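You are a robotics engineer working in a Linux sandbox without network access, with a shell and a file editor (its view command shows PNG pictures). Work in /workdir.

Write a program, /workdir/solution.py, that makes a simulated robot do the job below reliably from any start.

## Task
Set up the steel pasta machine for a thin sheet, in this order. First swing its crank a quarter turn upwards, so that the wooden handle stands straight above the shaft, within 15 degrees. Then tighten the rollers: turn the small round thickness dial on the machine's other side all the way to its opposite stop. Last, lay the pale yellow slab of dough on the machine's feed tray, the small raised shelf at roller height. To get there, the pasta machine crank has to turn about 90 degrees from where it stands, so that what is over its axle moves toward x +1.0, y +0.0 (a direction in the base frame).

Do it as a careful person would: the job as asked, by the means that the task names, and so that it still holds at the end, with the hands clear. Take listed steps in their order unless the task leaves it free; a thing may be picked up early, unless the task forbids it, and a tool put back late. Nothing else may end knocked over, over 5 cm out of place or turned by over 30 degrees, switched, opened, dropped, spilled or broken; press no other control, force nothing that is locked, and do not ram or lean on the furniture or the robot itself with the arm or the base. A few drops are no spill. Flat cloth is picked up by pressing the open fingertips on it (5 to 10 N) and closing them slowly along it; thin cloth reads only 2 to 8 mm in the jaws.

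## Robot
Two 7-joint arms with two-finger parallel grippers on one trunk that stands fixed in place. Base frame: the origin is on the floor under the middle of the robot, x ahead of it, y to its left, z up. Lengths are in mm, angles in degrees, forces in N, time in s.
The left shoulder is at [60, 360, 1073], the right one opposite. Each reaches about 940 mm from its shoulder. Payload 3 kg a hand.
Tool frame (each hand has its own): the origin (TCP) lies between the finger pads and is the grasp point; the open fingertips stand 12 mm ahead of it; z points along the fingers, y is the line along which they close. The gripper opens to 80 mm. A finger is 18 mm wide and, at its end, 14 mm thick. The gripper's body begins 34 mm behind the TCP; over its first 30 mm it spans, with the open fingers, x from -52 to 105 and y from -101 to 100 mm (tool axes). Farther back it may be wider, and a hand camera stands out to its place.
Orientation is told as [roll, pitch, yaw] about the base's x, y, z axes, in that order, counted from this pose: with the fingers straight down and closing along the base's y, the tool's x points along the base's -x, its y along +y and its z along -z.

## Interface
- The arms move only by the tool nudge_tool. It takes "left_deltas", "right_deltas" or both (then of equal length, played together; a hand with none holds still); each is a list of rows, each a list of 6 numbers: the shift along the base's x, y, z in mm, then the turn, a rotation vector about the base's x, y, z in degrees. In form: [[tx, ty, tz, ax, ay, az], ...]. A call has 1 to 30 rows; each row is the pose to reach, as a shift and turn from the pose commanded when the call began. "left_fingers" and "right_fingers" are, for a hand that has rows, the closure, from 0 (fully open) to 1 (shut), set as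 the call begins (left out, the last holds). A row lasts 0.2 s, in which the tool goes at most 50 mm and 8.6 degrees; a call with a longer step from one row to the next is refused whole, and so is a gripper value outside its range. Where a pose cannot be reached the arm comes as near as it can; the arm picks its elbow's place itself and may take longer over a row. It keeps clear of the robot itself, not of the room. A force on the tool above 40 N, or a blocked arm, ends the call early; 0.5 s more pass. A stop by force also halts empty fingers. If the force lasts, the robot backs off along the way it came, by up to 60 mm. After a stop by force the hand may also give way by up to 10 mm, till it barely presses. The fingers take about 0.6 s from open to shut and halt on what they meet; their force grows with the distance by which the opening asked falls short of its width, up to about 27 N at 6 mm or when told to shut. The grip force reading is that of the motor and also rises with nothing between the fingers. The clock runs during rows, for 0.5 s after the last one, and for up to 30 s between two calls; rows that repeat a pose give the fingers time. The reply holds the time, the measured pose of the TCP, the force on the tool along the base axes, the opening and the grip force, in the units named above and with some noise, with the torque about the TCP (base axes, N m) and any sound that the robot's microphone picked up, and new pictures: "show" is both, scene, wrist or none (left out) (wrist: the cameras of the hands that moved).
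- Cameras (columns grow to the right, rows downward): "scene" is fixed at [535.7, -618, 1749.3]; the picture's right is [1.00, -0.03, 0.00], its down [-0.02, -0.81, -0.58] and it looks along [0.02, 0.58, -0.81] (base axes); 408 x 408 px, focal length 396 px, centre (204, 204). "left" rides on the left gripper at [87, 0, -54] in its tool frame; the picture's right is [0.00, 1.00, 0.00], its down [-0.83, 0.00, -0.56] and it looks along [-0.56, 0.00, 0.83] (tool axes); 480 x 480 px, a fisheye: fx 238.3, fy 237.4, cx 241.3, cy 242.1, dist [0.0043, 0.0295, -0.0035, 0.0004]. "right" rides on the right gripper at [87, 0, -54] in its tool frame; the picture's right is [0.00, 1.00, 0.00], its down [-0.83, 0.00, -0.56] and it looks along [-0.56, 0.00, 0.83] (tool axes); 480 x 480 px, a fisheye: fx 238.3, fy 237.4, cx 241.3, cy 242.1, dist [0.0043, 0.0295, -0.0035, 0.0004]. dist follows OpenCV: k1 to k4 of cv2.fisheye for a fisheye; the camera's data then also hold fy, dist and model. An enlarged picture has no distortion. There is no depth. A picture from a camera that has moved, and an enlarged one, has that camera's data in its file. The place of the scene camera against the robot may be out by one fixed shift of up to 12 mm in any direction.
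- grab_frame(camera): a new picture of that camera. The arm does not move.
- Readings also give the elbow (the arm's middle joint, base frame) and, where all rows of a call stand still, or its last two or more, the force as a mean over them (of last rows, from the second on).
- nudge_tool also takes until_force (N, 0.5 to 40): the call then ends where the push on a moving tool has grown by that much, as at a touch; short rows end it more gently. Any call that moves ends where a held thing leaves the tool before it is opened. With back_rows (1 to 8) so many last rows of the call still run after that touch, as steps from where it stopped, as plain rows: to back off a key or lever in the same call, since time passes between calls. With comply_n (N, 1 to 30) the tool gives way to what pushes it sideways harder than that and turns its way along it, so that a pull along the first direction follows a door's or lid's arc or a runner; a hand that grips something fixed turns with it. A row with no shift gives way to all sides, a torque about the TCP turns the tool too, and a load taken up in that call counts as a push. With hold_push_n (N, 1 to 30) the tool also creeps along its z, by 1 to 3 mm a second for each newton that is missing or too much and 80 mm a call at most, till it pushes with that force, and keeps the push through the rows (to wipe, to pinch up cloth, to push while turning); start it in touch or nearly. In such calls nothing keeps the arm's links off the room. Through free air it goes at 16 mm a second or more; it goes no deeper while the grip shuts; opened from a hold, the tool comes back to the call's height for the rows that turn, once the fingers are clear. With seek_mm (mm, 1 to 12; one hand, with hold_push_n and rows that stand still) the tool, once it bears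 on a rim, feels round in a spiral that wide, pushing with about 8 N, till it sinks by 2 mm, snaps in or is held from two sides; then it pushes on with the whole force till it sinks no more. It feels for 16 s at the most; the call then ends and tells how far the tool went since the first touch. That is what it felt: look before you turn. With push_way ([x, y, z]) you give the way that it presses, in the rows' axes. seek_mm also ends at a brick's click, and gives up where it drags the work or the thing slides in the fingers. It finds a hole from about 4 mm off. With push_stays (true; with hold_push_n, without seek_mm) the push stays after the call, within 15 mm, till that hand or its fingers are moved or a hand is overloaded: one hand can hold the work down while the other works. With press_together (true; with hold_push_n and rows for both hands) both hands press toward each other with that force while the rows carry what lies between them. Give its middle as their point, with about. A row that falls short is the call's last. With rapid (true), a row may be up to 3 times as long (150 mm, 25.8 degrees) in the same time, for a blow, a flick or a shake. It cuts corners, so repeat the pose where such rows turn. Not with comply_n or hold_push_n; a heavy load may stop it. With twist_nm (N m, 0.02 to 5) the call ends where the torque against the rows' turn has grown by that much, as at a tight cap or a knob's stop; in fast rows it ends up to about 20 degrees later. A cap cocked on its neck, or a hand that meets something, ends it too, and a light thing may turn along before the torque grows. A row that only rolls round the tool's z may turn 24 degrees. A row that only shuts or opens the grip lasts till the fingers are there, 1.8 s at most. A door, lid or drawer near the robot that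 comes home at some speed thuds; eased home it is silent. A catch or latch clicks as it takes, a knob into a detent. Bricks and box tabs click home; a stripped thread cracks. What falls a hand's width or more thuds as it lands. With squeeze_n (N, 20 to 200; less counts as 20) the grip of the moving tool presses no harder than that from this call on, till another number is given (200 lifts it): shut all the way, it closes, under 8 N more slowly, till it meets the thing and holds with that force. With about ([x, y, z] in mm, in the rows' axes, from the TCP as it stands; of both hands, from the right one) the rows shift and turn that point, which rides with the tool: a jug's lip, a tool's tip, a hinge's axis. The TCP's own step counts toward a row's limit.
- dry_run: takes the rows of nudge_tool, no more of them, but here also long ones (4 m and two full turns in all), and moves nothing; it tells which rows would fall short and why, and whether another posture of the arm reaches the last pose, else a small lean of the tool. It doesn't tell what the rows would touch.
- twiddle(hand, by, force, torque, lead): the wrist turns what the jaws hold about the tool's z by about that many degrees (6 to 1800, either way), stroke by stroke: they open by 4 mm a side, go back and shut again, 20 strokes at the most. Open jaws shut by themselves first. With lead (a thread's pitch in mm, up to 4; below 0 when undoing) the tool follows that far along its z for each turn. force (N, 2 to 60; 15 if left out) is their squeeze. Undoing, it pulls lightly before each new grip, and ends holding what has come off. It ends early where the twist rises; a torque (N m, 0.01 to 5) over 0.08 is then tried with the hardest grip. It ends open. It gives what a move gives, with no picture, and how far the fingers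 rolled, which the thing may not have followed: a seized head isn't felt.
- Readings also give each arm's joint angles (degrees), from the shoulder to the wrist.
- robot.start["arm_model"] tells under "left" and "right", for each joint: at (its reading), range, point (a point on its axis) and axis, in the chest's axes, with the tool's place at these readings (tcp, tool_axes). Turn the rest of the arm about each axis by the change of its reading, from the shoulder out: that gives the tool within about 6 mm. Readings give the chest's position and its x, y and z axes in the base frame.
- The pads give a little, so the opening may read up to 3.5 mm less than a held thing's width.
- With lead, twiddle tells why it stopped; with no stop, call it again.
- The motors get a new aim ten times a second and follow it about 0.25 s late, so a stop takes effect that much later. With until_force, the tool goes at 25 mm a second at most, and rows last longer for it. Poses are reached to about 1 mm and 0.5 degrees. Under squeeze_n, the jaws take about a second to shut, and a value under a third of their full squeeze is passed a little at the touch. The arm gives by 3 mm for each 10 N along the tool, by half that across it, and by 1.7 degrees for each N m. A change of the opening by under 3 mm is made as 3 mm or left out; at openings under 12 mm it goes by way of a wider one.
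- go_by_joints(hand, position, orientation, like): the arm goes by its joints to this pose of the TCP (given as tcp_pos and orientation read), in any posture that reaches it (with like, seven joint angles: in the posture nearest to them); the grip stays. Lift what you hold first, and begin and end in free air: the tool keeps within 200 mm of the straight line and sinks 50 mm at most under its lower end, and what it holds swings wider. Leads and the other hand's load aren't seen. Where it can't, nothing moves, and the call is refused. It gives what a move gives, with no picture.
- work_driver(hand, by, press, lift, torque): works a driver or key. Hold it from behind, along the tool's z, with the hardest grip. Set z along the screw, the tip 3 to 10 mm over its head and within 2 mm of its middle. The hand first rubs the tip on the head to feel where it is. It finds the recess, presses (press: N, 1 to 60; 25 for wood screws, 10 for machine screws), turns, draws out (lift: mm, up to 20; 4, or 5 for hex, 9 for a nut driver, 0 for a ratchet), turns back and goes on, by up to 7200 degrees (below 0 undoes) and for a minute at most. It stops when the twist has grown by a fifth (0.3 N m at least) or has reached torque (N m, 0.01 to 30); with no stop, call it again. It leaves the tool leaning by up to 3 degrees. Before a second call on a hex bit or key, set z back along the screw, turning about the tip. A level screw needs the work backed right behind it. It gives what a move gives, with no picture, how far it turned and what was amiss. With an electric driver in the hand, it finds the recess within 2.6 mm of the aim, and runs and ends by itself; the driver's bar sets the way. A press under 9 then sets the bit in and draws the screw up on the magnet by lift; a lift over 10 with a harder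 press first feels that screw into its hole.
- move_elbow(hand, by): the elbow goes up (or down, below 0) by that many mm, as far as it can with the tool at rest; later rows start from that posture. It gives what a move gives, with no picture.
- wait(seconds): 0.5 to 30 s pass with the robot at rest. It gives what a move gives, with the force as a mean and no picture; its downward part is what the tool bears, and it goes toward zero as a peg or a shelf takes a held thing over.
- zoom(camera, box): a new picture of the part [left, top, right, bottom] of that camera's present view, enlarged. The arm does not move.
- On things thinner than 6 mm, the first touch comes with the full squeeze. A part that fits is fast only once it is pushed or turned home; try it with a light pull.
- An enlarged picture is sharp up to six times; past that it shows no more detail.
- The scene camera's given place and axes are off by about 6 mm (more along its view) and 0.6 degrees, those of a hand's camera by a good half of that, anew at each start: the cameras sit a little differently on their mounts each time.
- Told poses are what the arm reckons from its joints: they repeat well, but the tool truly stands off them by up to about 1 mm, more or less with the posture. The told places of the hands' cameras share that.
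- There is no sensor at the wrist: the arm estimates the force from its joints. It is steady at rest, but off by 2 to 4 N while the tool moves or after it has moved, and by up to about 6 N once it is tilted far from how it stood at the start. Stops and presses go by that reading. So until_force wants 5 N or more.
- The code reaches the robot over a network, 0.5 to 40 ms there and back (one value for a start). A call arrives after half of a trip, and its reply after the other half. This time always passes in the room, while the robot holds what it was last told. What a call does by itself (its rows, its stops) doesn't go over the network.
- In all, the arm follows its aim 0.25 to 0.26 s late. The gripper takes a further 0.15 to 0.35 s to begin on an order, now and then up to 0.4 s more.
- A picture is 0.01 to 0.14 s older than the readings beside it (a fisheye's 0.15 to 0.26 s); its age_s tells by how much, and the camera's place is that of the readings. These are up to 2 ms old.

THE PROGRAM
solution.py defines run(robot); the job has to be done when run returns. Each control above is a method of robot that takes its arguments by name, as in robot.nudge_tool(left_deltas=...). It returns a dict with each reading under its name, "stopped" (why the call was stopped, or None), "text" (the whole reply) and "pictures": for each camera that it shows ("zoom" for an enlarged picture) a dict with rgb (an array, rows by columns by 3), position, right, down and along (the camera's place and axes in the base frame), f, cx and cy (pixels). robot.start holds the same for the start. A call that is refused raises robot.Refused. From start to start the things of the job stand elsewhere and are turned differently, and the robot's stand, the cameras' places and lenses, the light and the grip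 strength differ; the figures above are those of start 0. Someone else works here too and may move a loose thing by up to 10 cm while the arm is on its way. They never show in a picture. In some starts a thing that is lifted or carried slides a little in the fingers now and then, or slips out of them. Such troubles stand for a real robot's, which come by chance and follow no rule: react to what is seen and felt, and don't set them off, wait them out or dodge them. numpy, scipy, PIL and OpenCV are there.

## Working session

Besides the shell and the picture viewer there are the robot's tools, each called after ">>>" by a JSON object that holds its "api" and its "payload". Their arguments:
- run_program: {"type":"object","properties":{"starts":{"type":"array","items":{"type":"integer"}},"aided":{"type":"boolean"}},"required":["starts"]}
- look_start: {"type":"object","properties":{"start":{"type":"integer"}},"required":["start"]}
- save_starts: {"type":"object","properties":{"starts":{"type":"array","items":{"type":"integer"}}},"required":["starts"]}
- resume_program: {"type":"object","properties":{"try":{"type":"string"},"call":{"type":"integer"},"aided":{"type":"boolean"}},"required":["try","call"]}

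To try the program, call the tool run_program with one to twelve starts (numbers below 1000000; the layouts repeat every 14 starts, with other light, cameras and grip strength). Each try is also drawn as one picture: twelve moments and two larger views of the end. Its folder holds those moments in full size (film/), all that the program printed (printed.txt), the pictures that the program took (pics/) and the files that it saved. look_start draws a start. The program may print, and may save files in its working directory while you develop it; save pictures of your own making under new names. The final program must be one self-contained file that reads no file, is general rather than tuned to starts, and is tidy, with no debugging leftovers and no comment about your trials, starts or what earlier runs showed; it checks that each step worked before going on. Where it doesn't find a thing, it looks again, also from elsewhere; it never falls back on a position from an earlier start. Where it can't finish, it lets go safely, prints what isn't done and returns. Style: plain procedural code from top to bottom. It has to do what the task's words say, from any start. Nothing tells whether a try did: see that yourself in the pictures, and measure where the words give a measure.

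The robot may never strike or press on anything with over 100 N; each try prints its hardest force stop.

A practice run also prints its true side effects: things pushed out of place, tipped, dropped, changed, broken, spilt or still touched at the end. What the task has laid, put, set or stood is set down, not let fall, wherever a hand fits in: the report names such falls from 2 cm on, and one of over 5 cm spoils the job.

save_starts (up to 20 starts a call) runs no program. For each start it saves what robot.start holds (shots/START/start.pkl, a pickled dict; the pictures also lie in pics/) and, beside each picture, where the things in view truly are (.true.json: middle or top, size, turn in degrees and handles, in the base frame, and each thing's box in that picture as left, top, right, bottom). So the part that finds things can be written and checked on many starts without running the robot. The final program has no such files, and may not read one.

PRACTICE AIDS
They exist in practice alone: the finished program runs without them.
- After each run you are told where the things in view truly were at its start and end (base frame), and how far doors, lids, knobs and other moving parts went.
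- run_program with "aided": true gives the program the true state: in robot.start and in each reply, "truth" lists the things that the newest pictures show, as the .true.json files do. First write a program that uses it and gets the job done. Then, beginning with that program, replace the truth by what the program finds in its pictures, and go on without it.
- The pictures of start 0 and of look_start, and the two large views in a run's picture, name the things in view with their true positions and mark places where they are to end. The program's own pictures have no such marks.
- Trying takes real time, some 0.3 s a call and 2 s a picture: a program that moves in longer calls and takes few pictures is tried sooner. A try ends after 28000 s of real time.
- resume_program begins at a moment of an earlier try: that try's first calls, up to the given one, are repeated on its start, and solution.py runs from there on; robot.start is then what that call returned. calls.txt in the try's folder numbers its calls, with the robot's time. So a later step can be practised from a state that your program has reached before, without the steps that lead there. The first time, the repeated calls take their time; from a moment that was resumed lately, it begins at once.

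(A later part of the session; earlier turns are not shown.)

```bash
cd /workdir && cat src/e_steps.py src/z_log.py
```

```text
# ---------------------------------------------------------------- the three steps

def come_in(world, plan):
    """Bring the planned hand to where it is ready to grip; returns the pictures of the machine taken on the way."""
    hand, way, pictures = plan["hand"], plan["route"][:5], []
    for k, pose in enumerate(way):
        world["way out"] = hand, way[max(k - 1, 0)::-1]
        move(world, hand, pose)
        if k in (1, 2, 3):
            pictures.append(follow_machine(world, hand))
    set_opening(world, hand, REGRIP_OPENING)
    return pictures


def turn_part(world, plan, place, angle, stroke, width, squeeze):
    """Grip a turning part (place gives its grip point for an angle), turn with it by stroke, and let go."""
    hand = plan["hand"]
    first = plan["first"] + max(-stroke, 0)
    arc = [side_grip(world["machine"], place(angle + part), plan, first + part)
           for part in np.linspace(0, stroke, int(abs(stroke) / 3) + 2)]
    move(world, hand, backed(arc[0], 70))
    try:
        move(world, hand, arc[0], step=10, until_force=15)
        if abs(set_opening(world, hand, 0, squeeze_n=squeeze) - width) > 5:
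            raise Failed("the fingers did not close on the part")
        LOG(world, "gripped")
        nudge(world, hand, [np.concatenate(difference(arc[0], pose)) for pose in arc[1:]])
        LOG(world, "turned")
    finally:
        set_opening(world, hand, REGRIP_OPENING)
        free = tool_pose(world, hand)[0], arc[0][1]
        move(world, hand, free, backed(free, 70), step=15)


def raise_crank(world):
    """Swing the crank upright in strokes, gripping its handle from the side."""
    plan = plan_crank(world, world["machine"], world["crank"])
    LOG(world, plan)
    pictures = come_in(world, plan) + [follow_machine(world, plan["hand"])]
    angle = measure_crank(world, pictures)
    for _ in range(8):
        if angle is None:
            raise Failed("the crank's handle does not show")
        world["crank"] = angle
        if abs(90 - angle) < 6:
            return
        stroke = np.clip(90 - angle, -plan["sweep"], plan["sweep"])
        turn_part(world, plan, handle_place, angle, stroke, HANDLE_WIDTH, 20)
        angle = measure_crank(world, [follow_machine(world, plan["hand"], 1.5)], angle + stroke)
    raise Failed("the handle does not come upright")


def tighten_dial(world):
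    """Turn the dial in strokes until its mark points up and no longer follows the fingers."""
    plan = plan_dial(world, world["machine"])
    LOG(world, plan)
    come_in(world, plan)
    angle = measure_dial(world, plan)
    for _ in range(14):
        stroke = np.clip(195 - angle, 15, plan["sweep"])
        turn_part(world, plan, lambda _: DIAL_GRIP, angle, stroke, DIAL_WIDTH, 200)
        before, angle = angle, measure_dial(world, plan)
        if angle > 172 and angle - before < stroke - 8:
            return
    raise Failed("the dial does not come to its stop")


def straddle_dough(world, plan, dough):
    """Follow the dough down, also if it is moved, until it lies between the open fingers."""
    hand, heights = plan["hand"], [110, 45, 0]
    move(world, hand, *plan["route"][:3])
    for _ in range(14):
        seen = see_dough(world, hand, dough, 130 if heights else 25)
        if seen is None and heights:
            raise Failed("the dough is not where it was seen")
        along, across, _ = (99, 99, 99) if seen is None else np.abs(to_machine(dough, seen[:3]))
        if not heights:
            if along < 25 and across < 7:
                return
            heights = [110, 45, 0]
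        else:
            dough = seen
            if heights == [0] and max(along / 2, across) > 5:
                heights = [45, 0]
        heading = plan["heading"] + wrap(2 * (dough[3] + plan["skew"] - plan["heading"])) / 2
        if abs(heading - plan["heading"]) < 6:
            heading = plan["heading"]
        place, axes = top_grip(dough, dough[2], heading, plan["lean"])
        if np.linalg.norm(place[:2] - plan["route"][3][0][:2]) > 12 or heading != plan["heading"]:
            rest = carry_route(world["machine"], (place, axes), plan["route"][-3], plan["lane"])
            if route_costs(world, hand, world["machine"], 90, [[(place + [0, 0, 45], axes), (place, axes), *rest]])[0] > 150:
                raise Failed("the dough has been moved and needs another grip")
        height = heights.pop(0)
        if height:
            move(world, hand, at_height(dough, tool_pose(world, hand), 55), (place + [0, 0, height], axes), step=20)
        else:
            move(world, hand, (place + [0, 0, 9], axes), step=4, until_force=8)
            touched = nudge(world, hand, line([0, 0, -1, 0, 0, 0], [0, 0, -19, 0, 0, 0], 19), until_force=8)
            LOG(world, "touch", touched and touched[:20], round(tool_pose(world, hand)[0][2] - place[2], 1))
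            move(world, hand, (tool_pose(world, hand)[0] + [0, 0, 2] if touched else place, axes))
    raise Failed("the dough does not lie still")


def holds_dough(world, hand):
    return see_dough(world, hand, np.r_[tool_pose(world, hand)[0] - [0, 0, 17], 0], 25) is not None


def carry_dough(world, plan):
    """Grip the dough softly, carry it to its goal and lower it there; if the way is blocked, take it back."""
    hand = plan["hand"]
    set_opening(world, hand, DOUGH_OPENING, squeeze_n=20)
    nudge(world, hand, np.zeros((3, 6)))
    LOG(world, "dough gripped", world["reading"][hand + "_gripper_width"])
    goal = to_base(world["machine"], plan["goal"])
    lay = top_grip(goal, goal[2] + 1, plan["end"], plan["lean"])
    passed = [tool_pose(world, hand)]
    try:
        for k, pose in enumerate(carry_route(world["machine"], passed[0], lay, plan["lane"])):
            move(world, hand, pose, step=20)
            passed.append(pose)
            if k == 3 and not holds_dough(world, hand):
                raise Failed("the dough is not in the fingers")
    except Failed:
        if "left the tool" not in (world["reading"]["stopped"] or "") and holds_dough(world, hand):
            move(world, hand, *passed[::-1], step=15)
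        raise
    nudge(world, hand, np.outer(np.arange(1, 13) / 12, np.concatenate(difference(passed[-1], lay))), until_force=10)
    LOG(world, "dough gripped", "laid")


def move_dough(world, plan, dough):
    """Carry out a plan for the dough; the hand ends open, above where it stopped."""
    hand = plan["hand"]
    LOG(world, plan)
    try:
        straddle_dough(world, plan, dough)
        carry_dough(world, plan)
    finally:
        place, axes = at_height(world["machine"], tool_pose(world, hand), 220)
        middle = (plan["heading"] + plan["end"]) / 2
        heading = middle + wrap(np.degrees(np.arctan2(-axes[0, 1], axes[1, 1])) - middle)
        world["way out"] = hand, [halfway_out(hand, place, heading), (PARK[hand], DOWN)]
        set_opening(world, hand, 80)
        move(world, hand, (place, axes), step=20)


def on_tray(world, dough):
    return dough is not None and (np.abs(to_machine(world["machine"], dough[:3]) - TRAY) < [18, 28, 14]).all()


def lay_dough(world):
    """Move the dough from wherever it lies to the tray, by way of a handier place if need be, and see that it lies there."""
    dough = find_dough(world)
    if on_tray(world, dough):
        return
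    try:
        plan = plan_dough(world, world["machine"], dough, TRAY, TRAY_ANGLES)
    except Failed:
        move_dough(world, plan_dough(world, world["machine"], dough, HANDY_PLACE, {0: 0, -15: 5}), dough)
        withdraw(world)
        dough = find_dough(world)
        plan = plan_dough(world, world["machine"], dough, TRAY, TRAY_ANGLES)
    move_dough(world, plan, dough)
    follow_machine(world, plan["hand"])
    if not on_tray(world, see_dough(world, plan["hand"], np.r_[to_base(world["machine"], TRAY), 0], 60)):
        raise Failed("the dough does not lie on the tray")


def check_crank(world):
    """See that the crank still stands upright, and set it again if not."""
    plan = plan_look(world, world["machine"], to_base(world["machine"], [-60, -90, 0]))
    world["way out"] = plan["hand"], plan["route"][:1]
    move(world, plan["hand"], *plan["route"])
    angle = measure_crank(world, [follow_machine(world, plan["hand"])], 90)
    withdraw(world)
    if angle is None or abs(90 - angle) > 10:
        raise_crank(world)


def run(robot):
    start = robot.start
    world = {"robot": robot, "arms": start["arm_model"], "reading": start, "crank": 0.0, "lost": True}
    world["first pictures"] = [prepare(start["pictures"][camera], camera, start.get(camera + "_gripper_width")) for camera in CAMERAS]
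    steps = [("swing the crank upright", raise_crank, 4), ("turn the dial to its stop", tighten_dial, 4),
             ("lay the dough on the tray", lay_dough, 7), ("see that the crank still stands", check_crank, 2)]
    for k, (name, step, tries) in enumerate(steps):
        for _ in range(tries):
            try:
                try:
                    if world.pop("lost", False):
                        find_machine(world)
                    step(world)
                    break
                finally:
                    withdraw(world)
            except (Failed, robot.Refused) as trouble:
                print(f"Could not {name} this time: {trouble}")
        else:
            print("Not done:", "; ".join(name for name, _, _ in steps[k:]))
            break
    SAVE(world)


import pickle
np.set_printoptions(suppress=True)
LOGS=[]; LINES=[]; DBG=(0,0); TRUTH={}
def LOG(world, what, *more):
    r=world["reading"]
    if isinstance(what,dict): what='plan '+' '.join(str(v if isinstance(v,str) else round(v)) for k,v in what.items() if k not in('route','goal'))
    T=''
    if TRUTH:
        t=TRUTH['pasta machine feed tray']; yaw=t['yaw']+90
        if what in('fit','found'): T=np.round(np.r_[np.array(t['top'])-rot('z',yaw)@[47,0,132],yaw],1)
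        if what=='crank': T=TRUTH['pasta machine crank']['now']-90
        if what=='dial': T=180-TRUTH['pasta machine thickness dial']['now']
        if what.startswith('dough'): d=TRUTH['slab of pasta dough']; T=(d['centre'],d['yaw'],d['tilt'])
    if what in('gripped','turned','touch','dough gripped'):
        h=min(HANDS,key=lambda h:r[h+'_tcp_pos'][2]); T=T,(r[h+'_ft_force'],r[h+'_wrist_torque'],r[h+'_gripper_width'],r[h+'_grip_force'],r.get('stopped'))
    LINES.append(' '.join(str(x) for x in (r['t'],what,*more,'#',T)))
    LOGS.append((what,{k:v for k,v in r.items() if k not in('pictures','arm_model')}))
    open('log.txt','w').write('\n'.join(LINES)+'\n')
def SAVE(world):
    pickle.dump(LOGS,open('log.pkl','wb'))
def look(world,camera):
    r=world['robot'].grab_frame(camera=camera)
    if 'truth' in r:
        if not TRUTH: TRUTH.update({t['name']:t for t in world['robot'].start['truth']})
        TRUTH.update({t['name']:t for t in r['truth']})
    p=r['pictures'][camera]
    LOGS.append(('pic',{'camera':camera,'state':world.get('state'),'pic':{k:v for k,v in p.items() if k!='rgb'},'T':dict(TRUTH),'seen':[t['name'] for t in r.get('truth',[])],'reading':{k:v for k,v in world['reading'].items() if k not in('pictures','arm_model','truth')}}))
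    return prepare(p, camera, world["reading"].get(camera + "_gripper_width"))
```

>>> {"api": "resume_program", "payload": {"try": "015_start11", "call": 101, "aided": true}}

```text
start 11: the program ran to its end; ended at 206 s after 11 calls; force stops 0; side effects: dough is still touched; picture: runs/016_start11/film.png
truly, at the start (base frame, mm): pasta machine crank middle [662.0, 27.0, 980.0], turned to 90.0 degrees (shut 0.0, open 360.0); pasta machine thickness dial middle [707.0, 86.0, 980.0], turned to 180.0 degrees (shut 0.0, open 180.0); slab of pasta dough middle [630.0, -309.0, 899.0], turned 180.0 degrees; pasta machine feed tray top [742.0, 71.0, 1012.0], turned -90.0 degrees; pasta machine middle [638.0, 71.0, 952.0], turned -90.0 degrees; plastic board middle [630.0, -309.0, 885.0], turned -180.0 degrees; radicchio leaf middle [705.0, 477.0, 892.0], turned 30.0 degrees; radicchio leaf middle [630.0, 520.0, 892.0], turned -90.0 degrees; jug of rice middle [862.0, -126.0, 930.0], turned 90.0 degrees; salad plate middle [680.0, 520.0, 889.0], turned 180.0 degrees; weighing bowl middle [862.0, -319.0, 911.0], turned 180.0 degrees
truly, at the end (base frame, mm): pasta machine crank middle [680.0, 28.0, 1000.0], turned to 176.3 degrees (shut 0.0, open 360.0); pasta machine thickness dial middle [709.0, 86.0, 980.0], turned to 0.0 degrees (shut 0.0, open 180.0); slab of pasta dough middle [630.0, -310.0, 928.0], turned 180.0 degrees; pasta machine feed tray top [742.0, 71.0, 1012.0], turned -90.0 degrees; plastic board middle [630.0, -309.0, 885.0], turned 180.0 degrees; weighing bowl middle [862.0, -319.0, 911.0], turned 180.0 degrees; jug of coffee beans middle [862.0, -463.0, 925.0], turned -90.0 degrees; jug of rice middle [862.0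, -126.0, 930.0], turned 90.0 degrees; bench tool unit top drawer middle [827.0, -280.0, 724.0], slid to 0.0 (shut 0.0, open 560.0); walnut middle [838.0, -610.0, 900.0], turned 180.0 degrees; walnut middle [874.0, -589.0, 900.0], turned 60.0 degrees; nut dish middle [862.0, -610.0, 894.0], turned 180.0 degrees; pasta machine middle [637.0, 72.0, 952.0], turned -90.0 degrees; walnut middle [874.0, -631.0, 900.0], turned -60.0 degrees
truly, parts that move: pasta machine crank turns from 0 (shut) to 360 (open) degrees: 90 at the start, 89.5 to 176.3 on the way, 176.3 at the end; pasta machine thickness dial turns from 0 (shut) to 180 (open) degrees: 180 at the start, -0 to 180 on the way, 0 at the end; bench tool unit top drawer slides from 0 (shut) to 560 (open) mm: 0 at the start, 0 to 0 on the way, 0 at the end; salad spinner crank turns from 0 (shut) to 360 (open) degrees: 0 at the start, 0 to 0 on the way, 0 at the end; bench tool unit middle drawer slides from 0 (shut) to 560 (open) mm: 0 at the start, 0 to 0 on the way, 0 at the end
start 199.7 [634.6, -309.9, 908.2] 54.0 3.6 [0.8, -1.0, 1.9] stopped in row 2 (right hand): the held thing left the tool; the commanded pose is now the measured one [([630.0, -310.0, 899.0], 180.0, 0)] 
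0 201.3 [634.6, -309.9, 908.2] 53.6 3.9 [0.9, -0.9, 1.9] None [([630.0, -310.0, 899.0], 180.0, 0)] 
3 202.8 [634.5, -310.2, 911.3] 49.3 8.8 [0.4, -0.6, 0.6] None [([630.0, -310.0, 899.0], 180.0, 0)] 
3 203.7 [634.5, -310.0, 914.1] 55.8 1.5 [-0.2, -0.7, -0.8] None [([630.0, -310.0, 902.0], 180.0, 0)] 
6 204.7 [634.6, -310.1, 919.9] 55.8 1.3 [-0.6, -0.9, -0.5] None [([630.0, -310.0, 908.0], 180.0, 0)] 
20 205.7 [634.8, -310.3, 940.4] 55.8 0.9 [-0.8, -0.2, -0.8] None [([630.0, -310.0, 928.0], 180.0, 0)]
```

```bash
cd /workdir && cat src/c_plan.py
```

```text
# ---------------------------------------------------------------- planning

def arm_frames(model, joints):
    """Joint points, joint axes, TCP and tool axes (chest frame) for rows of joint angles."""
    turn = np.tile(np.eye(3), (len(joints), 1, 1))
    shift = np.zeros((len(joints), 3))
    points, axes = [], []
    for i, (point, axis) in enumerate(zip(model["point"], model["axis"])):
        points.append(turn @ point + shift)
        axes.append(turn @ axis)
        step = Rotation.from_rotvec(axes[-1] * (joints[:, i:i + 1] - model["at"][i]), degrees=True).as_matrix()
        shift = np.einsum("nij,nj->ni", step, shift - points[-1]) + points[-1]
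        turn = step @ turn
    return np.stack(points, 1), np.stack(axes, 1), turn @ model["tcp"] + shift, turn @ np.transpose(model["tool_axes"])


def track(model, joints, places, axes):
    """Move rows of joint angles toward their tool poses by damped least squares."""
    low, high = np.transpose(model["range"])
    for _ in range(3):
        points, joint_axes, tcp, tool = arm_frames(model, joints)
        error = np.hstack([(places - tcp) / 300, Rotation.from_matrix(axes @ tool.transpose(0, 2, 1)).as_rotvec()])
        jacobian = np.concatenate([np.cross(joint_axes, tcp[:, None] - points) / 300, joint_axes], 2)
        normal = jacobian.transpose(0, 2, 1) @ jacobian + 1e-3 * np.eye(6)
        step = np.degrees(jacobian @ np.linalg.solve(normal, error[..., None]))[..., 0]
        joints = np.clip(joints + np.clip(step, -15, 15), low, high)
    return joints, points, 300 * np.linalg.norm(error, axis=1)


def machine_corners(crank):
    """Points along those edges of the machine that the hand could meet."""
    edges = [line(handle_place(crank) + [0, -22, 11], handle_place(crank) + [0, 26, 11], 3)]
    for side in (-1, 1):
        edges += [line([-48, 97 * side, 136], [48, 97 * side, 136], 5), line([9, 75 * side, 144], [90, 75 * side, 144], 4),
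                  line([-48, 97 * side, 20], [-48, 97 * side, 110], 4), line([48, 97 * side, 20], [48, 97 * side, 110], 4)]
    edges += [line([u, -75, 132], [u, 75, 132], 4) for u in (-48, 9, 90)]
    return np.vstack(edges)


def clearance(machine, corners, tcp, tool, joint_points):
    """Room in mm between the arm and the machine or counter, and to where walls and tall things may be."""
    local = np.einsum("nki,nij->nkj", to_base(machine, corners)[None] - tcp[:, None], tool)
    room, leeway = [], []
    for low, high in (([-52, -101, -130], [45, 101, -34]), ([45, -25, -110], [105, 25, -34])):
        room.append(np.maximum(low - local, local - high).max(2).min(1))
    body = [[x, y, z] for x in (-52, 45) for y in (-101, 101) for z in (-34, -110)] + [[105, 0, -38], [105, 0, -80]]
    body = to_machine(machine, np.einsum("nij,kj->nki", tool, body) + tcp[:, None])
    elbow, wrist, tail = joint_points[:, 3], joint_points[:, 5], tcp - 250 * tool[:, :, 2]
    links = to_machine(machine, np.stack([elbow, (elbow + wrist) / 2, wrist, tail, tcp - 150 * tool[:, :, 2]], 1))
    room.append(np.linalg.norm(links[:, :, None] - corners, axis=3).min((1, 2)) - 75)
    wall = max(410, to_machine(machine, joint_points[0, 0])[1] + 150)
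    for points, radius, floor in ((body, 0, 12), (links, 55, 45)):
        u, v, z = points.transpose(2, 0, 1)
        room.append((z - np.maximum(floor, np.where(v > 110, 28, 0))).min(1) - radius)
        leeway += [(wall - v).min(1) - radius,
                   np.linalg.norm(np.maximum([wall - 105 - v, 388 - z, -160 - u], 0), axis=0).min(1) - radius,
                   np.maximum(190 - u, z - 215).min(1) - radius]
    return np.min(room, 0), np.min(leeway, 0)


def route_costs(world, hand, machine, crank, routes):
    """For routes (equally long lists of tool poses): 0 if the arm follows with ease, 1000 or more if it cannot."""
    model, reading = world["arms"][hand], world["reading"]
    chest = np.array(reading["chest position"])
    low, high = np.transpose(model["range"])
    corners = machine_corners(crank)
    places = np.array([[pose[0] for pose in [tool_pose(world, hand)] + route] for route in routes])
    axes = np.array([[pose[1] for pose in [tool_pose(world, hand)] + route] for route in routes])
    joints = np.tile(reading[hand + "_joint angles"], (len(routes), 1))
    costs = np.zeros(len(routes))
    for k in range(places.shape[1] - 1):
        shift = places[:, k + 1] - places[:, k]
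        turn = Rotation.from_matrix(axes[:, k + 1] @ axes[:, k].transpose(0, 2, 1)).as_rotvec()
        count = int(max(np.linalg.norm(shift, axis=1).max() / 60, np.linalg.norm(turn, axis=1).max() / 0.25)) + 1
        for part in np.arange(1, count + 1) / count:
            tcp = places[:, k] + part * shift
            tool = Rotation.from_rotvec(part * turn).as_matrix() @ axes[:, k]
            joints, points, miss = track(model, joints, tcp - chest, tool)
            limit = np.minimum(joints - low, high - joints).min(1)
            slack = 719 - np.linalg.norm(points[:, 5] - points[:, 0], axis=1)
            room, leeway = clearance(machine, corners, tcp, tool, points + chest) if k else (99, 99)
            costs = np.maximum(costs, 1000 * ((miss > 6) | (room < 0)) + 4 * np.maximum(8 - room, 0)
                               + 2 * np.maximum(10 - leeway, 0) + 3 * np.maximum(18 - limit, 0)
                               + 2 * np.maximum(22 - slack, 0))
    return costs


def best_plan(world, machine, crank, plans, what):
    """The plan (a dict with hand, route and cost) that is best once reach and room are counted."""
    best, least = None, 300
    plans = sorted(plans, key=lambda plan: plan["cost"])
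    for first, hand in itertools.product(range(0, len(plans), 600), HANDS):
        batch = [plan for plan in plans[first:first + 600] if plan["hand"] == hand and plan["cost"] < least]
        if batch:
            costs = route_costs(world, hand, machine, crank, [plan["route"] for plan in batch]) + [plan["cost"] for plan in batch]
            if costs.min() < least:
                best, least = batch[costs.argmin()], costs.min()
    if best is None:
        raise Failed(f"no arm can get at {what}")
    best["total"] = least
    return best


def backed(pose, distance):
    return pose[0] - distance * pose[1][:, 2], pose[1]


def at_height(machine, pose, height):
    return np.r_[pose[0][:2], max(pose[0][2], machine[2] + height)], pose[1]


def halfway_out(hand, place, heading):
    """The pose midway between the parked hand and a place where it is turned to this heading."""
    return (PARK[hand] + place) / 2, rot("z", heading / 2) @ DOWN


def side_grip(machine, point, plan, swing):
    """Tool pose at a point on the machine's side: leaning outward, and swung about the rollers' direction."""
    axes = rot("z", machine[3]) @ rot("y", swing) @ rot("x", plan["lean"]) @ rot("z", plan["spin"]) @ DOWN
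    return to_base(machine, point), axes


def way_in(machine, hand, plan, grip):
    """Poses from the parked hand to one that looks at the machine from above, then on to a grip on its side."""
    side = -np.sign(plan["lean"])
    facing = rot("z", machine[3])
    above = to_base(machine, [-130, 50 * side, 280]), facing @ DOWN
    halfway = to_base(machine, [-90, 60 * side, 260]), facing @ rot("z", plan["spin"] / 2) @ DOWN
    ready = backed(grip, 70)
    leaning = to_base(machine, [to_machine(machine, ready[0])[0] - 15, 80 * side, 192]), ready[1]
    return [(PARK[hand], DOWN), above, halfway, leaning, ready]


def plan_crank(world, machine, angle):
    plans = []
    for hand, lean, first, sweep, spin in itertools.product(
            HANDS, (10, 25, 40), (-50, -40, -25, -10), (46, 31), (90, -90, -270)):
        plan = {"hand": hand, "lean": lean, "spin": spin, "first": first, "sweep": sweep}
        grips = [side_grip(machine, handle_place(a), plan, swing) for a, swing in (
            (angle, first), (angle + sweep, first + sweep), (90 - sweep, first), (90, first + sweep), (90, first))]
        plan["route"] = way_in(machine, hand, plan, grips[0]) + grips + [backed(grips[-1], 70)]
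        plan["cost"] = 0.2 * abs(lean - 25) + 0.1 * abs(first + 30) + 0.5 * (46 - sweep) + 25 * (spin == -90) + 10 * (spin == -270)
        plans.append(plan)
    return best_plan(world, machine, -90, plans, "the crank")


def plan_dial(world, machine):
    plans = []
    for hand, lean, first, sweep, spin in itertools.product(
            HANDS, (-32, -38, -44, -50, -58), (-45, -35, -25, -15, 0), (62, 47, 37, 27), (-90, 270)):
        plan = {"hand": hand, "lean": lean, "spin": spin, "first": first, "sweep": sweep}
        grips = [side_grip(machine, DIAL_GRIP, plan, swing) for swing in (first, first + sweep, first)]
        plan["route"] = way_in(machine, hand, plan, grips[0]) + grips
        plan["cost"] = 0.3 * abs(lean + 44) + 0.1 * abs(first + sweep / 2) + 0.5 * (62 - sweep) + 10 * (spin == 270)
        plans.append(plan)
    return best_plan(world, machine, 90, plans, "the dial")


def top_grip(place, floor, heading, lean):
    """Tool pose over a place with the fingertips just above a floor, leaning about the line of closing."""
    tips = 12 * np.cos(np.radians(lean)) + 9 * abs(np.sin(np.radians(lean)))
    return np.r_[place[:2], floor + tips + 1.5], rot("z", heading) @ rot("y", lean) @ DOWN


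def carry_route(machine, take, lay, lane):
    """Poses from the dough's place to above its goal: low along a lane before the machine, or with none, over it."""
    u, v, z = to_machine(machine, take[0])
    goal = to_machine(machine, lay[0]) + [0, 0, 30]
    if lane:
        places = [[u, v, z + 35], [lane, (v + goal[1]) / 2, z + 35], [lane, goal[1], z + 35], [lane, *goal[1:]], goal]
    else:
        height = z + 40 if z > 120 else 215
        places = [[u, v, height]] * 4 + [[*goal[:2], height]]
    return [(to_base(machine, place), take[1]) for place in places] + [(to_base(machine, goal), lay[1])]


def plan_dough(world, machine, dough, goal, angles):
    """Plan to take the dough ([x, y, floor, heading of its length]) and to lay it at a goal.

    Angles maps each way in which its length may then lie, counted from the machine's u, to a cost.
    """
    plans = []
    place = to_base(machine, goal)
    lanes = {-112: 0, -135: 8, 0: 60} if dough[2] < machine[2] + 60 else {0: 0}
    for hand, half_turns, skew, lean, laid, lane in itertools.product(
            HANDS, (-1, 0, 1), (0, -9, 9), (0, -10, -18, 10, 20, 28, 35), angles, lanes):
        heading = wrap(2 * dough[3]) / 2 + 180 * half_turns + skew
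        end = heading + wrap(2 * (machine[3] + laid - heading)) / 2
        end += 180 * np.sign(laid) * (abs(laid) == 90 and np.sign(end - heading) != np.sign(laid))
        take, lay = top_grip(dough, dough[2], heading, lean), top_grip(place, place[2], end, lean)
        high = at_height(machine, (take[0] + [0, 0, 110], take[1]), 215)
        route = [(PARK[hand], DOWN), halfway_out(hand, high[0], heading), high, take, *carry_route(machine, take, lay, lane),
                 lay, at_height(machine, lay, 220), halfway_out(hand, at_height(machine, lay, 220)[0], end)]
        cost = 0.2 * abs(lean) + 5 * abs(half_turns) + 2 * abs(skew) + angles[laid] + 0.02 * abs(end - heading) + lanes[lane]
        plans.append({"hand": hand, "lean": lean, "heading": heading, "skew": skew, "end": end, "lane": lane, "goal": goal,
                      "route": route, "cost": cost})
    return best_plan(world, machine, 90, plans, "the dough and its goal")


def plan_look(world, machine, place):
    """Plan to bring a hand's camera over a place."""
    plans = []
    for hand, back in itertools.product(HANDS, (20, 90, 160, 230)):
        pose = to_base(machine, [*to_machine(machine, place[:3])[:2] - [back, 0], 280]), rot("z", machine[3]) @ DOWN
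        cost = 0.1 * back + 0.05 * np.linalg.norm(pose[0] - PARK[hand])
        plans.append({"hand": hand, "route": [(PARK[hand], DOWN), pose], "cost": cost})
    return best_plan(world, machine, 90, plans, "a place to look from")
```

```bash
cd /workdir && cat src/d1_see.py src/d2_fit.py src/d3_parts.py src/d4_dough.py src/d5_measure.py
```

```text
# ---------------------------------------------------------------- pictures

def prepare(picture, camera, opening):
    """Add to a picture its logarithm, that one's slopes, and what is needed to tell where the gripper hides it."""
    log = cv2.GaussianBlur(np.log(picture["rgb"].astype(np.float32) + 14), (0, 0), 0.7)
    slopes = [cv2.Sobel(log, cv2.CV_32F, *order, scale=1 / 8) for order in ((1, 0), (0, 1))]
    axes = np.array([picture["right"], picture["down"], picture["along"]], float)
    return dict(picture, camera=camera, opening=opening, log=log, slopes=slopes, axes=axes)


def look(world, camera):
    picture = world["robot"].grab_frame(camera=camera)["pictures"][camera]
    return prepare(picture, camera, world["reading"].get(camera + "_gripper_width"))


def remounted(picture, state):
    """The picture with its camera where the fitted state says that it truly sits on the hand."""
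    if picture["camera"] not in HANDS:
        return picture
    error = state[4:].reshape(2, 6)[HANDS.index(picture["camera"])]
    return dict(picture, position=picture["position"] + error[:3] @ picture["axes"],
                axes=Rotation.from_rotvec(error[3:], degrees=True).as_matrix() @ picture["axes"])


def project(picture, points):
    """Pixels of base-frame points, and whether they are in the picture and clear of the camera's own gripper."""
    x, y, z = np.moveaxis((points - picture["position"]) @ picture["axes"].T, -1, 0)
    scale, seen = 1 / np.maximum(z, 1.0), z > 1
    if picture.get("model") == "fisheye":
        radius = np.hypot(x, y) + 1e-9
        angle = np.arctan2(radius, z)
        scale = angle * np.polyval([*picture["dist"][::-1], 1], angle ** 2) / radius
        seen &= (angle < 1.04) & (y < 0.8 * z) & ((y < 0.25 * z) | (np.abs(x) < (picture["opening"] - 8) / 202 * z))
    pixels = np.stack([picture["cx"] + picture["f"] * x * scale,
                       picture["cy"] + picture.get("fy", picture["f"]) * y * scale], -1) - 0.5
    return pixels, seen & ((pixels > 2) & (pixels < np.array(picture["log"].shape[1::-1]) - 3)).all(-1)


def sample(image, pixels):
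    """Values of an image at an array of pixels."""
    flat = pixels.reshape(len(pixels), -1, 2).astype(np.float32)
    values = cv2.remap(image, flat, None, cv2.INTER_LINEAR, borderMode=cv2.BORDER_REPLICATE)
    return values.reshape(pixels.shape[:-1] + image.shape[2:])


def level_grid(middle, half, step):
    """Points of a level square, with x along the rows and y along the columns."""
    x, y = np.meshgrid(*2 * [np.arange(-half, half + step, step)], indexing="ij")
    return np.stack([x, y, 0 * x], -1) + middle


def top_view(picture, grid):
    """The picture's logarithm as seen straight from above on a level grid, and which part of that is in view."""
    pixels, seen = project(picture, grid)
    spread = np.median(np.linalg.norm(np.diff(pixels, axis=0), axis=2)[seen[1:]]) if seen[1:].any() else 0
    log = cv2.GaussianBlur(picture["log"], (0, 0), 0.35 * spread) if spread > 1.5 else picture["log"]
    return sample(log, pixels), ndimage.binary_erosion(seen)


# ---------------------------------------------------------------- finding the machine

def kernel_of(points, yaw, step):
    """Correlation kernel that sums a top view over points of the machine."""
    kernel = np.zeros((121, 121), np.float32)
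    cells = np.rint(points @ rot("z", yaw).T / step).astype(int) + 60
    np.add.at(kernel, (cells[:, 0], cells[:, 1]), 1)
    return cv2.GaussianBlur(kernel, (0, 0), 0.8)


def search_machine(pictures, middle, half):
    """Score and pose of the likeliest machine on a level square, and how many times that beats any other place.

    The machine is known by its level edges and by its smooth base plate.
    """
    step = 4.0
    grid = level_grid(middle, half, step)
    levels = {height: [top_view(picture, grid + [0, 0, height]) for picture in pictures] for height in (8, 134)}
    levels = {height: [(*np.gradient(view, axis=(0, 1)), seen) for view, seen in views] for height, views in levels.items()}
    smooth = np.zeros(grid.shape[:2], np.float32)
    for view, seen in (top_view(picture, grid + [0, 0, 8]) for picture in pictures):
        grain = np.abs(view - cv2.GaussianBlur(view, (0, 0), 1.2)).sum(2)
        smooth += seen * (0.5 - grain / (grain + 0.04))
    scores, yaws = [], range(-72, 73, 3)
    for yaw in yaws:
        cos, sin = np.float32(rot("z", yaw)[:2, 0])
        score = 0.25 * cv2.filter2D(smooth, -1, kernel_of(level_grid([-130, 0, 0], 60, 4).reshape(-1, 3) * [1, 1.4, 1], yaw, step))
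        for height, views in levels.items():
            evidence = np.zeros((2, *grid.shape[:2]), np.float32)
            for dx, dy, seen in views:
                slopes = np.abs([cos * dy - sin * dx, cos * dx + sin * dy]) @ np.float32([1, 1, 1])
                strength = np.maximum(slopes - 1.5 * slopes[::-1], 0)
                strength /= strength + 0.25
                evidence += seen * (strength - np.array([cv2.blur(part, (11, 11)) for part in strength]))
            for way in (0, 1):
                edges = [line(a, b, b[way] - a[way]) for a, b in LEVEL_EDGES if a[2] == height]
                score += cv2.filter2D(evidence[way], -1, kernel_of(np.vstack(edges), yaw, step))
        scores.append(score)
    scores = np.array(scores)
    turn, *cell = np.unravel_index(scores.argmax(), scores.shape)
    place = grid[tuple(cell)]
    rival = scores[:, np.linalg.norm(grid - place, axis=2) > 60].max()
    return scores.max(), np.r_[place, yaws[turn]], scores.max() / rival


def hidden(eye, points):
    """Which points of the machine's frame the machine itself hides from an eye."""
    rays = (points - eye)[..., None, :] + 1e-9
    ends = np.sort([(SOLIDS[:, 0] - eye) / rays, (SOLIDS[:, 1] - eye) / rays], axis=0)
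    return (ends[0].max(-1) < np.minimum(ends[1].min(-1), 1)).any(-1)


def edge_points(picture, machine, edges):
    """Points along the outlines of edges (start, end and rounding, to the one side or the other) that are not hidden."""
    eye = to_machine(machine, picture["position"])
    points = np.linspace(edges[:, :3], edges[:, 3:6], 8, axis=1)
    sideways = np.cross(edges[:, None, 3:6] - edges[:, None, :3], points - eye)
    points += edges[:, None, 6:] * sideways / np.linalg.norm(sideways, axis=2, keepdims=True)
    return points, ~hidden(eye, points)


def edge_strengths(picture, machine, points, shown, offsets):
    """How clear an edge (0 to 1) runs beside each row of points at these offsets; with the rows' pixels and normals."""
    pixels, seen = project(picture, to_base(machine, points))
    normals = np.gradient(pixels, axis=1)[..., ::-1] * [1, -1]
    spacing = np.linalg.norm(normals, axis=2, keepdims=True) + 1e-9
    normals /= spacing
    beside = pixels[:, :, None] + offsets[:, None] * normals[:, :, None]
    slope = sum(sample(picture["slopes"][k], beside) * normals[:, :, None, k:k + 1] for k in (0, 1))
    strength = np.abs(slope.mean(1)).mean(2)
    usable = ((seen & shown).mean(1) > 0.7) & (spacing.mean((1, 2)) > 0.6)
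    return usable[:, None] * strength / (strength + 0.04), pixels, normals, usable


def edge_evidence(picture, state, offsets):
    """Edge strengths beside the machine's edges in view, and how each edge shifts with the state."""
    points, shown = edge_points(remounted(picture, state), state[:4], EDGES)
    strength, pixels, normals, usable = edge_strengths(remounted(picture, state), state[:4], points, shown, offsets)
    shifts = [project(remounted(picture, other), to_base(other[:4], points))[0] - pixels for other in state + 0.1 * np.eye(16)]
    return strength[usable], np.einsum("kspi,spi->sk", shifts, normals)[usable] / (0.1 * points.shape[1])


def fit_machine(picture, prior, covariance):
    """Update the state (the machine's pose and the hand cameras' mounting errors) by one picture.

    Returns the state, its covariance, and how much clearer the edges are on the fitted outline than beside it.
    """
    offsets = np.arange(-40, 40.1, 0.5)
    stiffness = np.linalg.inv(covariance)
    strength, jacobian = edge_evidence(picture, prior, offsets)
    if len(strength) < 8:
        return prior, covariance, 0.0
    random = np.random.default_rng(0)
    guesses = random.multivariate_normal(np.zeros(16), covariance, 20000)
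    for blur in (4, 2.5):
        table = ndimage.gaussian_filter1d(strength, blur) - ndimage.gaussian_filter1d(strength, 16)
        columns = np.clip(np.rint(2 * guesses @ jacobian.T).astype(int) + 80, 0, 160)
        scores = table[np.arange(len(table)), columns].sum(1) - 0.05 * ((guesses @ stiffness) * guesses).sum(1)
        best = guesses[np.argsort(-scores)[:40]]
        guesses = np.repeat(best, 400, 0) + random.multivariate_normal(np.zeros(16), covariance / 25, 16000)
    state = prior + best[0]
    for width in (2.5, 2.0, 1.5, 1.5):
        strength, jacobian = edge_evidence(picture, state, offsets)
        peaks = strength * (strength >= ndimage.maximum_filter1d(strength, 3)) * np.exp(-0.5 * (offsets / width) ** 2)
        weighted = jacobian.T * peaks.max(1) / 1.5 ** 2
        information = stiffness + weighted @ jacobian
        state = state + np.linalg.solve(information, weighted @ offsets[peaks.argmax(1)] + stiffness @ (prior - state))
    near = ndimage.maximum_filter1d(strength, 5).mean(0)
    return state, np.linalg.inv(information), near[80] - np.median(near)


def redness(picture, machine, points):
    """How much more red than green the picture is at points of the machine, and whether they are in view."""
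    pixels, seen = project(picture, to_base(machine, points))
    return sample(picture["log"], pixels) @ [1, -1, 0], seen


def handle_scores(picture, machine, angles):
    """For each crank angle, how well the picture shows a reddish handle there with its arm (about 0 to 1)."""
    edges = []
    for angle in angles:
        middle = handle_place(angle)
        arm = line(CRANK_SHAFT, middle, 11)[[3, 8]] + [0, 28, 0]
        edges += [[*middle + [0, v, 0], *middle + [0, v + 20, 0], side * HANDLE_WIDTH / 2] for side in (-1, 1) for v in (-19, 2)]
        edges += [[*arm[0], *arm[1], side * 4] for side in (-1, 1)]
    edges = np.array(edges)
    points, shown = edge_points(picture, machine, edges)
    offsets = np.arange(-3, 3.1, 0.5)
    strength, _, _, usable = edge_strengths(picture, machine, points, shown, offsets)
    strength = (strength * np.exp(-0.5 * (offsets / 3) ** 2)).max(1).reshape(len(angles), 6)
    inside, outside = (redness(picture, machine, edge_points(picture, machine, edges * [1, 1, 1, 1, 1, 1, scale])[0])[0]
                       .mean(1).reshape(len(angles), 6)[:, :4] for scale in (0.55, 1.5))
    colour = np.clip((inside - outside) / 0.15, -1, 1) * usable.reshape(-1, 6)[:, :4]
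    return 0.6 * strength.mean(1) + 0.4 * colour.mean(1)


def mark_angle(picture, machine):
    """Where the dial's red mark points (0 down, 90 toward the robot, 180 up), or None if it does not show."""
    flat = level_grid([0, 0, 0], 19, 0.5)[..., :2]
    red, seen = redness(picture, machine, DIAL_FACE - flat @ [[0, 0, 1], [1, 0, 0]])
    radius = np.linalg.norm(flat, axis=2)
    red = ndimage.gaussian_filter(red - np.median(red[radius < 14]), 1.5) * (radius < 19)
    peak = np.unravel_index((red * (radius < 14)).argmax(), red.shape)
    if red[peak] < 0.1 or not seen[radius < 17].all():
        return None
    blobs = ndimage.label(red > 0.45 * red[peak])[0]
    mark = flat[blobs == blobs[peak]]
    spreads, ways = np.linalg.eigh(np.cov(mark.T))
    way = ways[:, 1] * np.sign(ways[:, 1] @ mark.mean(0))
    if not 2 * spreads[0] < spreads[1] < 30 or np.linalg.norm(mark.mean(0) - 10.5 * way) > 6:
        return None
    return 90 + wrap(np.degrees(np.arctan2(way[1], way[0])) - 90)


# ---------------------------------------------------------------- finding the dough

def yellowness(picture):
    """How much more yellow than wood, steel and white things each pixel is."""
    yellow = cv2.GaussianBlur(picture["log"] @ np.float32([-1.5, 2.5, -1]), (0, 0), 1)
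    return yellow - np.median(yellow[100:300, 100:380])


def yellow_spots(picture, grid):
    """On a level grid with 3 mm steps, how much each point looks like the middle of the dough (up to 1)."""
    pixels, seen = project(picture, grid)
    yellow = sample(yellowness(picture), pixels)
    yellow = np.clip(yellow / 0.12, -0.3, 1.3) * (seen & (yellow < 0.6))
    radius = np.linalg.norm(level_grid([0, 0, 0], 66, 3), axis=2)
    core, ring = radius < 28, abs(radius - 62) < 2
    around = cv2.dilate(cv2.GaussianBlur(yellow, (0, 0), 4), ring.astype(np.uint8))
    return (cv2.filter2D(yellow, -1, core / core.sum()) - np.maximum(around, 0)) * seen


def outline_scores(picture, yellow, poses, scale):
    """For poses of the dough, how well its outline runs along an edge with the more yellow side within (up to 1)."""
    turns = Rotation.from_euler("z", poses[:, 3:], degrees=True).as_matrix()
    layers = project(picture, np.einsum("nij,lkj->nlki", turns, DOUGH_SHAPE) + poses[:, None, None, :3])[0]
    normals = (np.roll(layers[:, 1], 1, 1) - np.roll(layers[:, 1], -1, 1))[..., ::-1] * [1, -1]
    normals /= np.linalg.norm(normals, axis=2, keepdims=True) + 1e-9
    outline = np.take_along_axis(layers, (layers * normals[:, None]).sum(3, keepdims=True).argmax(1, keepdims=True), 1)
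    beside = outline[:, 0, :, None] + normals[:, :, None] * np.array([-7, -3.5, -1.5, -0.5, 0.5, 1.5, 3.5, 7])[:, None] / scale
    step = sample(yellow, beside) @ [0.5, 0.5, 0, 0, 0, 0, -0.5, -0.5]
    edge = np.abs(np.diff(sample(picture["log"], beside[:, :, 2:6]), axis=2)).mean(3).max(2)
    return (np.tanh(step / 0.07) + edge / (edge + 0.05)).mean(1) / 2


def fit_dough(picture, guess, reach):
    """The dough ([x, y, floor, heading of its length]) within reach of a guess, or None if it does not show there."""
    grid = level_grid(guess[:3] + [0, 0, 12], reach + 66, 3)
    spots = np.where(np.linalg.norm(grid[..., :2] - guess[:2], axis=2) <= reach, yellow_spots(picture, grid), 0)
    if spots.max() < 0.17:
        return None
    spot = grid[np.unravel_index(spots.argmax(), spots.shape)]
    ray = (spot - picture["position"]) / (spot - picture["position"])[2]
    scale = np.linalg.norm(spot - picture["position"]) / picture["f"]
    spread = np.array([[6, 0, 0, 0], [0, 6, 0, 0], [*(8 * ray), 0], [0, 0, 0, 15]])
    yellow = cv2.GaussianBlur(yellowness(picture), (0, 0), 1.2 / scale)
    random = np.random.default_rng(0)
    poses = np.array([[*spot[:2], guess[2], heading] for heading in range(0, 360, 9)])
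    for count, size in ((100, 1), (40, 0.4), (20, 0.2), (12, 0.1)):
        poses = np.repeat(poses, count, 0) + size * random.normal(size=(40 * count, 4)) @ spread
        scores = outline_scores(picture, yellow, poses, scale) - 0.01 * np.abs(poses[:, 2] - guess[2]) / 8
        poses = poses[np.argsort(-scores)[:40]]
    global DBG; DBG=(spots.max(), scores.max())
    return poses[0] if scores.max() > 0.42 else None


def search_dough(pictures, machine):
    """The place on the counter or on the machine where the pictures agree best on something like the dough."""
    found = []
    for middle, half in (([-20, -140, 6], 480), ([20, 0, 132], 150)):
        grid = level_grid(to_base(machine, middle) + [0, 0, 12], half, 3)
        spots = sum(np.clip(yellow_spots(picture, grid), 0, 1) for picture in pictures)
        found.append((spots.max(), *grid[np.unravel_index(spots.argmax(), spots.shape)]))
    return np.r_[np.subtract(max(found)[1:], [0, 0, 12]), machine[3]]


# ---------------------------------------------------------------- looking and measuring

def find_machine(world):
    """Find the machine roughly from afar; the hands end parked."""
    pictures = world.pop("first pictures", [])
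    for shift in ([0, 0, 0], [120, 0, 20]):
        for hand in HANDS:
            park(world, hand, shift)
        pictures += [look(world, camera) for camera in CAMERAS]
        _, machine, lead = search_machine(pictures, [600, 0, np.median(COUNTER_HEIGHTS)], 900)
        if lead > 1.3:
            break
    for hand in HANDS:
        park(world, hand)
    results = [search_machine(pictures, [*machine[:2], floor], 340) for floor in COUNTER_HEIGHTS]
    world["machine"] = max(results, key=lambda result: result[0])[1]
    world["state"] = np.r_[world["machine"], np.zeros(12)]
    world["covariance"] = np.diag(np.r_[9, 9, 5, 1.5, [2, 2, 4, 0.3, 0.3, 0.3] * 2] ** 2)
    LOG(world, "found", np.round(world["machine"]), round(lead, 2), [round(r[0]) for r in results])


def follow_machine(world, hand, slide=0.0):
    """Refine the machine's pose, which may have slid by some mm or been pushed, by a new picture; returns the picture."""
    picture = look(world, hand)
    slid, pushed = (fit_machine(picture, world["state"], world["covariance"] + np.diag(np.r_[mm, mm, 0, mm / 4, [0] * 12] ** 2))
                    for mm in (slide, 12))
    state, covariance, quality = pushed if pushed[2] > slid[2] + 0.05 else slid
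    LOG(world, "fit", np.round(state[:4], 1), round(slid[2], 2), round(pushed[2], 2))
    if quality < 0.13:
        world["lost"] = True
        raise Failed("the machine is not where it was seen")
    world.update(machine=state[:4], state=state, covariance=covariance)
    return picture


def measure_crank(world, pictures, expected=None):
    """The crank's angle, or None if the pictures do not show its handle."""
    angles = np.arange(-100, 200, 1.0)
    scores = np.mean([handle_scores(remounted(picture, world["state"]), world["machine"], angles) for picture in pictures], 0)
    bias = 0 if expected is None else 0.15 * np.exp(-0.5 * ((angles - expected) / 8) ** 2)
    best = (scores + bias).argmax()
    LOG(world, "crank", angles[best], round(scores[best], 2))
    return angles[best] if scores[best] > 0.3 else None


def measure_dial(world, plan):
    """The angle of the dial's mark, seen from before the dial."""
    hand = plan["hand"]
    for swing, distance in ((0, 70), (12, 45), (24, 85)):
        if swing:
            move(world, hand, backed(side_grip(world["machine"], DIAL_GRIP, plan, plan["first"] + swing), distance))
        picture = follow_machine(world, hand, 1.5)
        angle = mark_angle(remounted(picture, world["state"]), world["machine"])
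        LOG(world, "dial", angle and round(angle))
        if angle is not None:
            return angle
    raise Failed("the dial's mark does not show")


def see_dough(world, hand, guess, reach):
    dough = fit_dough(remounted(look(world, hand), world["state"]), guess, reach)
    LOG(world, "dough", dough if dough is None else np.round(dough, 1), np.round(DBG, 2))
    return dough


def find_dough(world):
    """Find the dough from afar and confirm it from above, looking from other places if need be; the hands end parked."""
    machine = world["machine"]
    pictures = [remounted(look(world, camera), world["state"]) for camera in CAMERAS]
    places = to_base(machine, [[0, 0, 0], [-60, -330, 0], [-60, 250, 0]])
    for place in [search_dough(pictures, machine), *places]:
        try:
            plan = plan_look(world, machine, place)
        except Failed:
            continue
        move(world, plan["hand"], *plan["route"])
        pictures.append(remounted(look(world, plan["hand"]), world["state"]))
        park(world, plan["hand"])
        dough = fit_dough(pictures[-1], search_dough(pictures, machine), 40)
        LOG(world, "dough found", np.round(place), dough if dough is None else np.round(dough, 1), np.round(DBG, 2))
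        if dough is not None:
            return dough
    raise Failed("the dough does not show")
```

```bash
cd /workdir && sed -n 92,125p runs/015_start11/calls.txt | cut -c1-260; awk '/dough found/{f=1} f' runs/015_start11/log.txt | grep -v " fit " | cut -c1-220
```

```text
92 187.9 s grab_frame
93 189.8 s nudge_tool
94 189.8 s grab_frame
95 191.5 s nudge_tool
96 191.5 s grab_frame
97 194.2 s nudge_tool
98 197.2 s nudge_tool
99 198.1 s nudge_tool
100 198.1 s grab_frame
101 199.7 s nudge_tool
102 201.5 s nudge_tool
103 202.6 s nudge_tool
104 205.4 s nudge_tool
105 208.1 s nudge_tool
106 210.0 s nudge_tool
107 210.1 s grab_frame
108 210.1 s grab_frame
109 212.2 s nudge_tool
110 213.6 s nudge_tool
111 215.3 s nudge_tool
112 217.4 s nudge_tool
113 219.6 s nudge_tool
114 221.3 s nudge_tool
115 221.3 s grab_frame
116 221.3 s grab_frame
117 221.4 s grab_frame
118 222.4 s nudge_tool
119 225.3 s nudge_tool
120 225.3 s grab_frame
121 228.2 s nudge_tool
122 231.0 s nudge_tool
123 232.7 s nudge_tool
124 234.5 s nudge_tool
125 234.5 s grab_frame
182.4 dough found [ 616. -312.  885.   -0.] [ 630.3 -310.   884.8  181.6] [0.7  0.61] # ([630.0, -309.0, 899.0], 180.0, 0)
182.4 plan right -18 2 0 60 -112 13 13 # 
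187.9 dough [ 632.6 -309.6  886.2  182.9] [0.59 0.64] # ([630.0, -309.0, 899.0], 180.0, 0)
189.8 dough [ 632.4 -310.5  887.5  181.1] [0.61 0.69] # ([630.0, -309.0, 899.0], 180.0, 0)
191.5 dough [ 634.4 -309.7  888.   183. ] [0.64 0.73] # ([630.0, -309.0, 899.0], 180.0, 0)
197.2 touch stopped in row 12 (r 2.3 # ('', ([1.0, -1.3, 3.3], [0.24, 0.28, 0.13], 79.9, 0.1, "stopped in row 12 (right hand): the force on the tool changed by as much as was asked; the commanded pose now lies on the row
198.1 dough [ 640.8 -309.8  888.     3.1] [0.76 0.83] # ([630.0, -309.0, 899.0], 180.0, 0)
201.5 dough gripped 53.3 # (([630.0, -309.0, 899.0], 180.0, 0), ([1.1, -1.0, 1.7], [0.02, 0.34, 0.12], 53.3, 3.0, None))
210.0 dough None [0.76 0.83] # ([630.0, -310.0, 899.0], 180.0, 0)
210.0 dough None [0.76 0.83] # ([630.0, -310.0, 899.0], 180.0, 0)
228.2 dough found [ 616. -312.  885.   -0.] [ 630.9 -309.8  885.   185.4] [0.71 0.6 ] # ([630.0, -310.0, 899.0], 180.0, 0)
228.2 plan right -18 5 0 60 -112 13 13 # 
234.5 dough [ 632.7 -309.9  884.9  179.4] [0.59 0.63] # ([630.0, -310.0, 899.0], 180.0, 0)
236.4 dough [ 632.9 -310.8  887.   180.9] [0.61 0.68] # ([630.0, -310.0, 899.0], 180.0, 0)
238.1 dough [ 633.5 -310.8  887.1  180.9] [0.65 0.74] # ([630.0, -310.0, 899.0], 180.0, 0)
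243.6 touch stopped in row 11 (r 3.4 # ('', ([-1.4, 0.3, 2.5], [-0.13, 0.01, -0.02], 79.9, 0.0, "stopped in row 11 (right hand): the force on the tool changed by as much as was asked; the commanded pose now lies on the r
244.5 dough [ 642.  -309.   888.     6.1] [0.73 0.83] # ([630.0, -310.0, 899.0], 179.0, 0)
248.5 dough gripped 55.8 # (([630.0, -310.0, 899.0], 179.0, 0), ([-0.8, 0.3, 1.5], [0.0, 0.09, 0.02], 55.8, 1.7, None))
257.0 dough [ 590.7   70.5 1036.7  180.6] [0.69 0.87] # ([581.0, 70.0, 1048.0], 179.0, 0)
266.3 dough gripped laid # (([581.0, 70.0, 1048.0], 179.0, 0), ([0.1, 0.0, 3.5], [-0.16, 0.05, -0.04], 55.8, 1.8, None))
270.0 dough [ 743.5   70.7 1011.   235.9] [0.71 0.85] # ([743.0, 70.0, 1020.0], -128.0, 0)
283.4 crank 88.0 0.75 # 86.30000000000001
```

```bash
cd /workdir && cat > solution.py <<'EOF'
import time
def run(robot):
    h='right'
    def show(tag,r):
        print(tag,r.get('t'),r.get(h+'_gripper_width'),r.get(h+'_grip_force'),r.get('stopped') and r['stopped'][:60])
    show('start',robot.start)
    r=robot.nudge_tool(right_deltas=[[0,0,0,0,0,0]]*6,right_fingers=1-55.5/80,squeeze_n=20); show('close',r)
    r=robot.grab_frame(camera='right'); print(list(r.keys()), r['text'][:300])
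    for k in range(8):
        r=robot.wait(seconds=0.5); show('wait',r)
    for k in range(3):
        r=robot.nudge_tool(right_deltas=[[0,0,0,0,0,0]]); show('still',r)
    for k in range(5):
        r=robot.nudge_tool(right_deltas=[[0,0,3,0,0,0]]); show('up',r)
EOF
```

```text
(no output)
```

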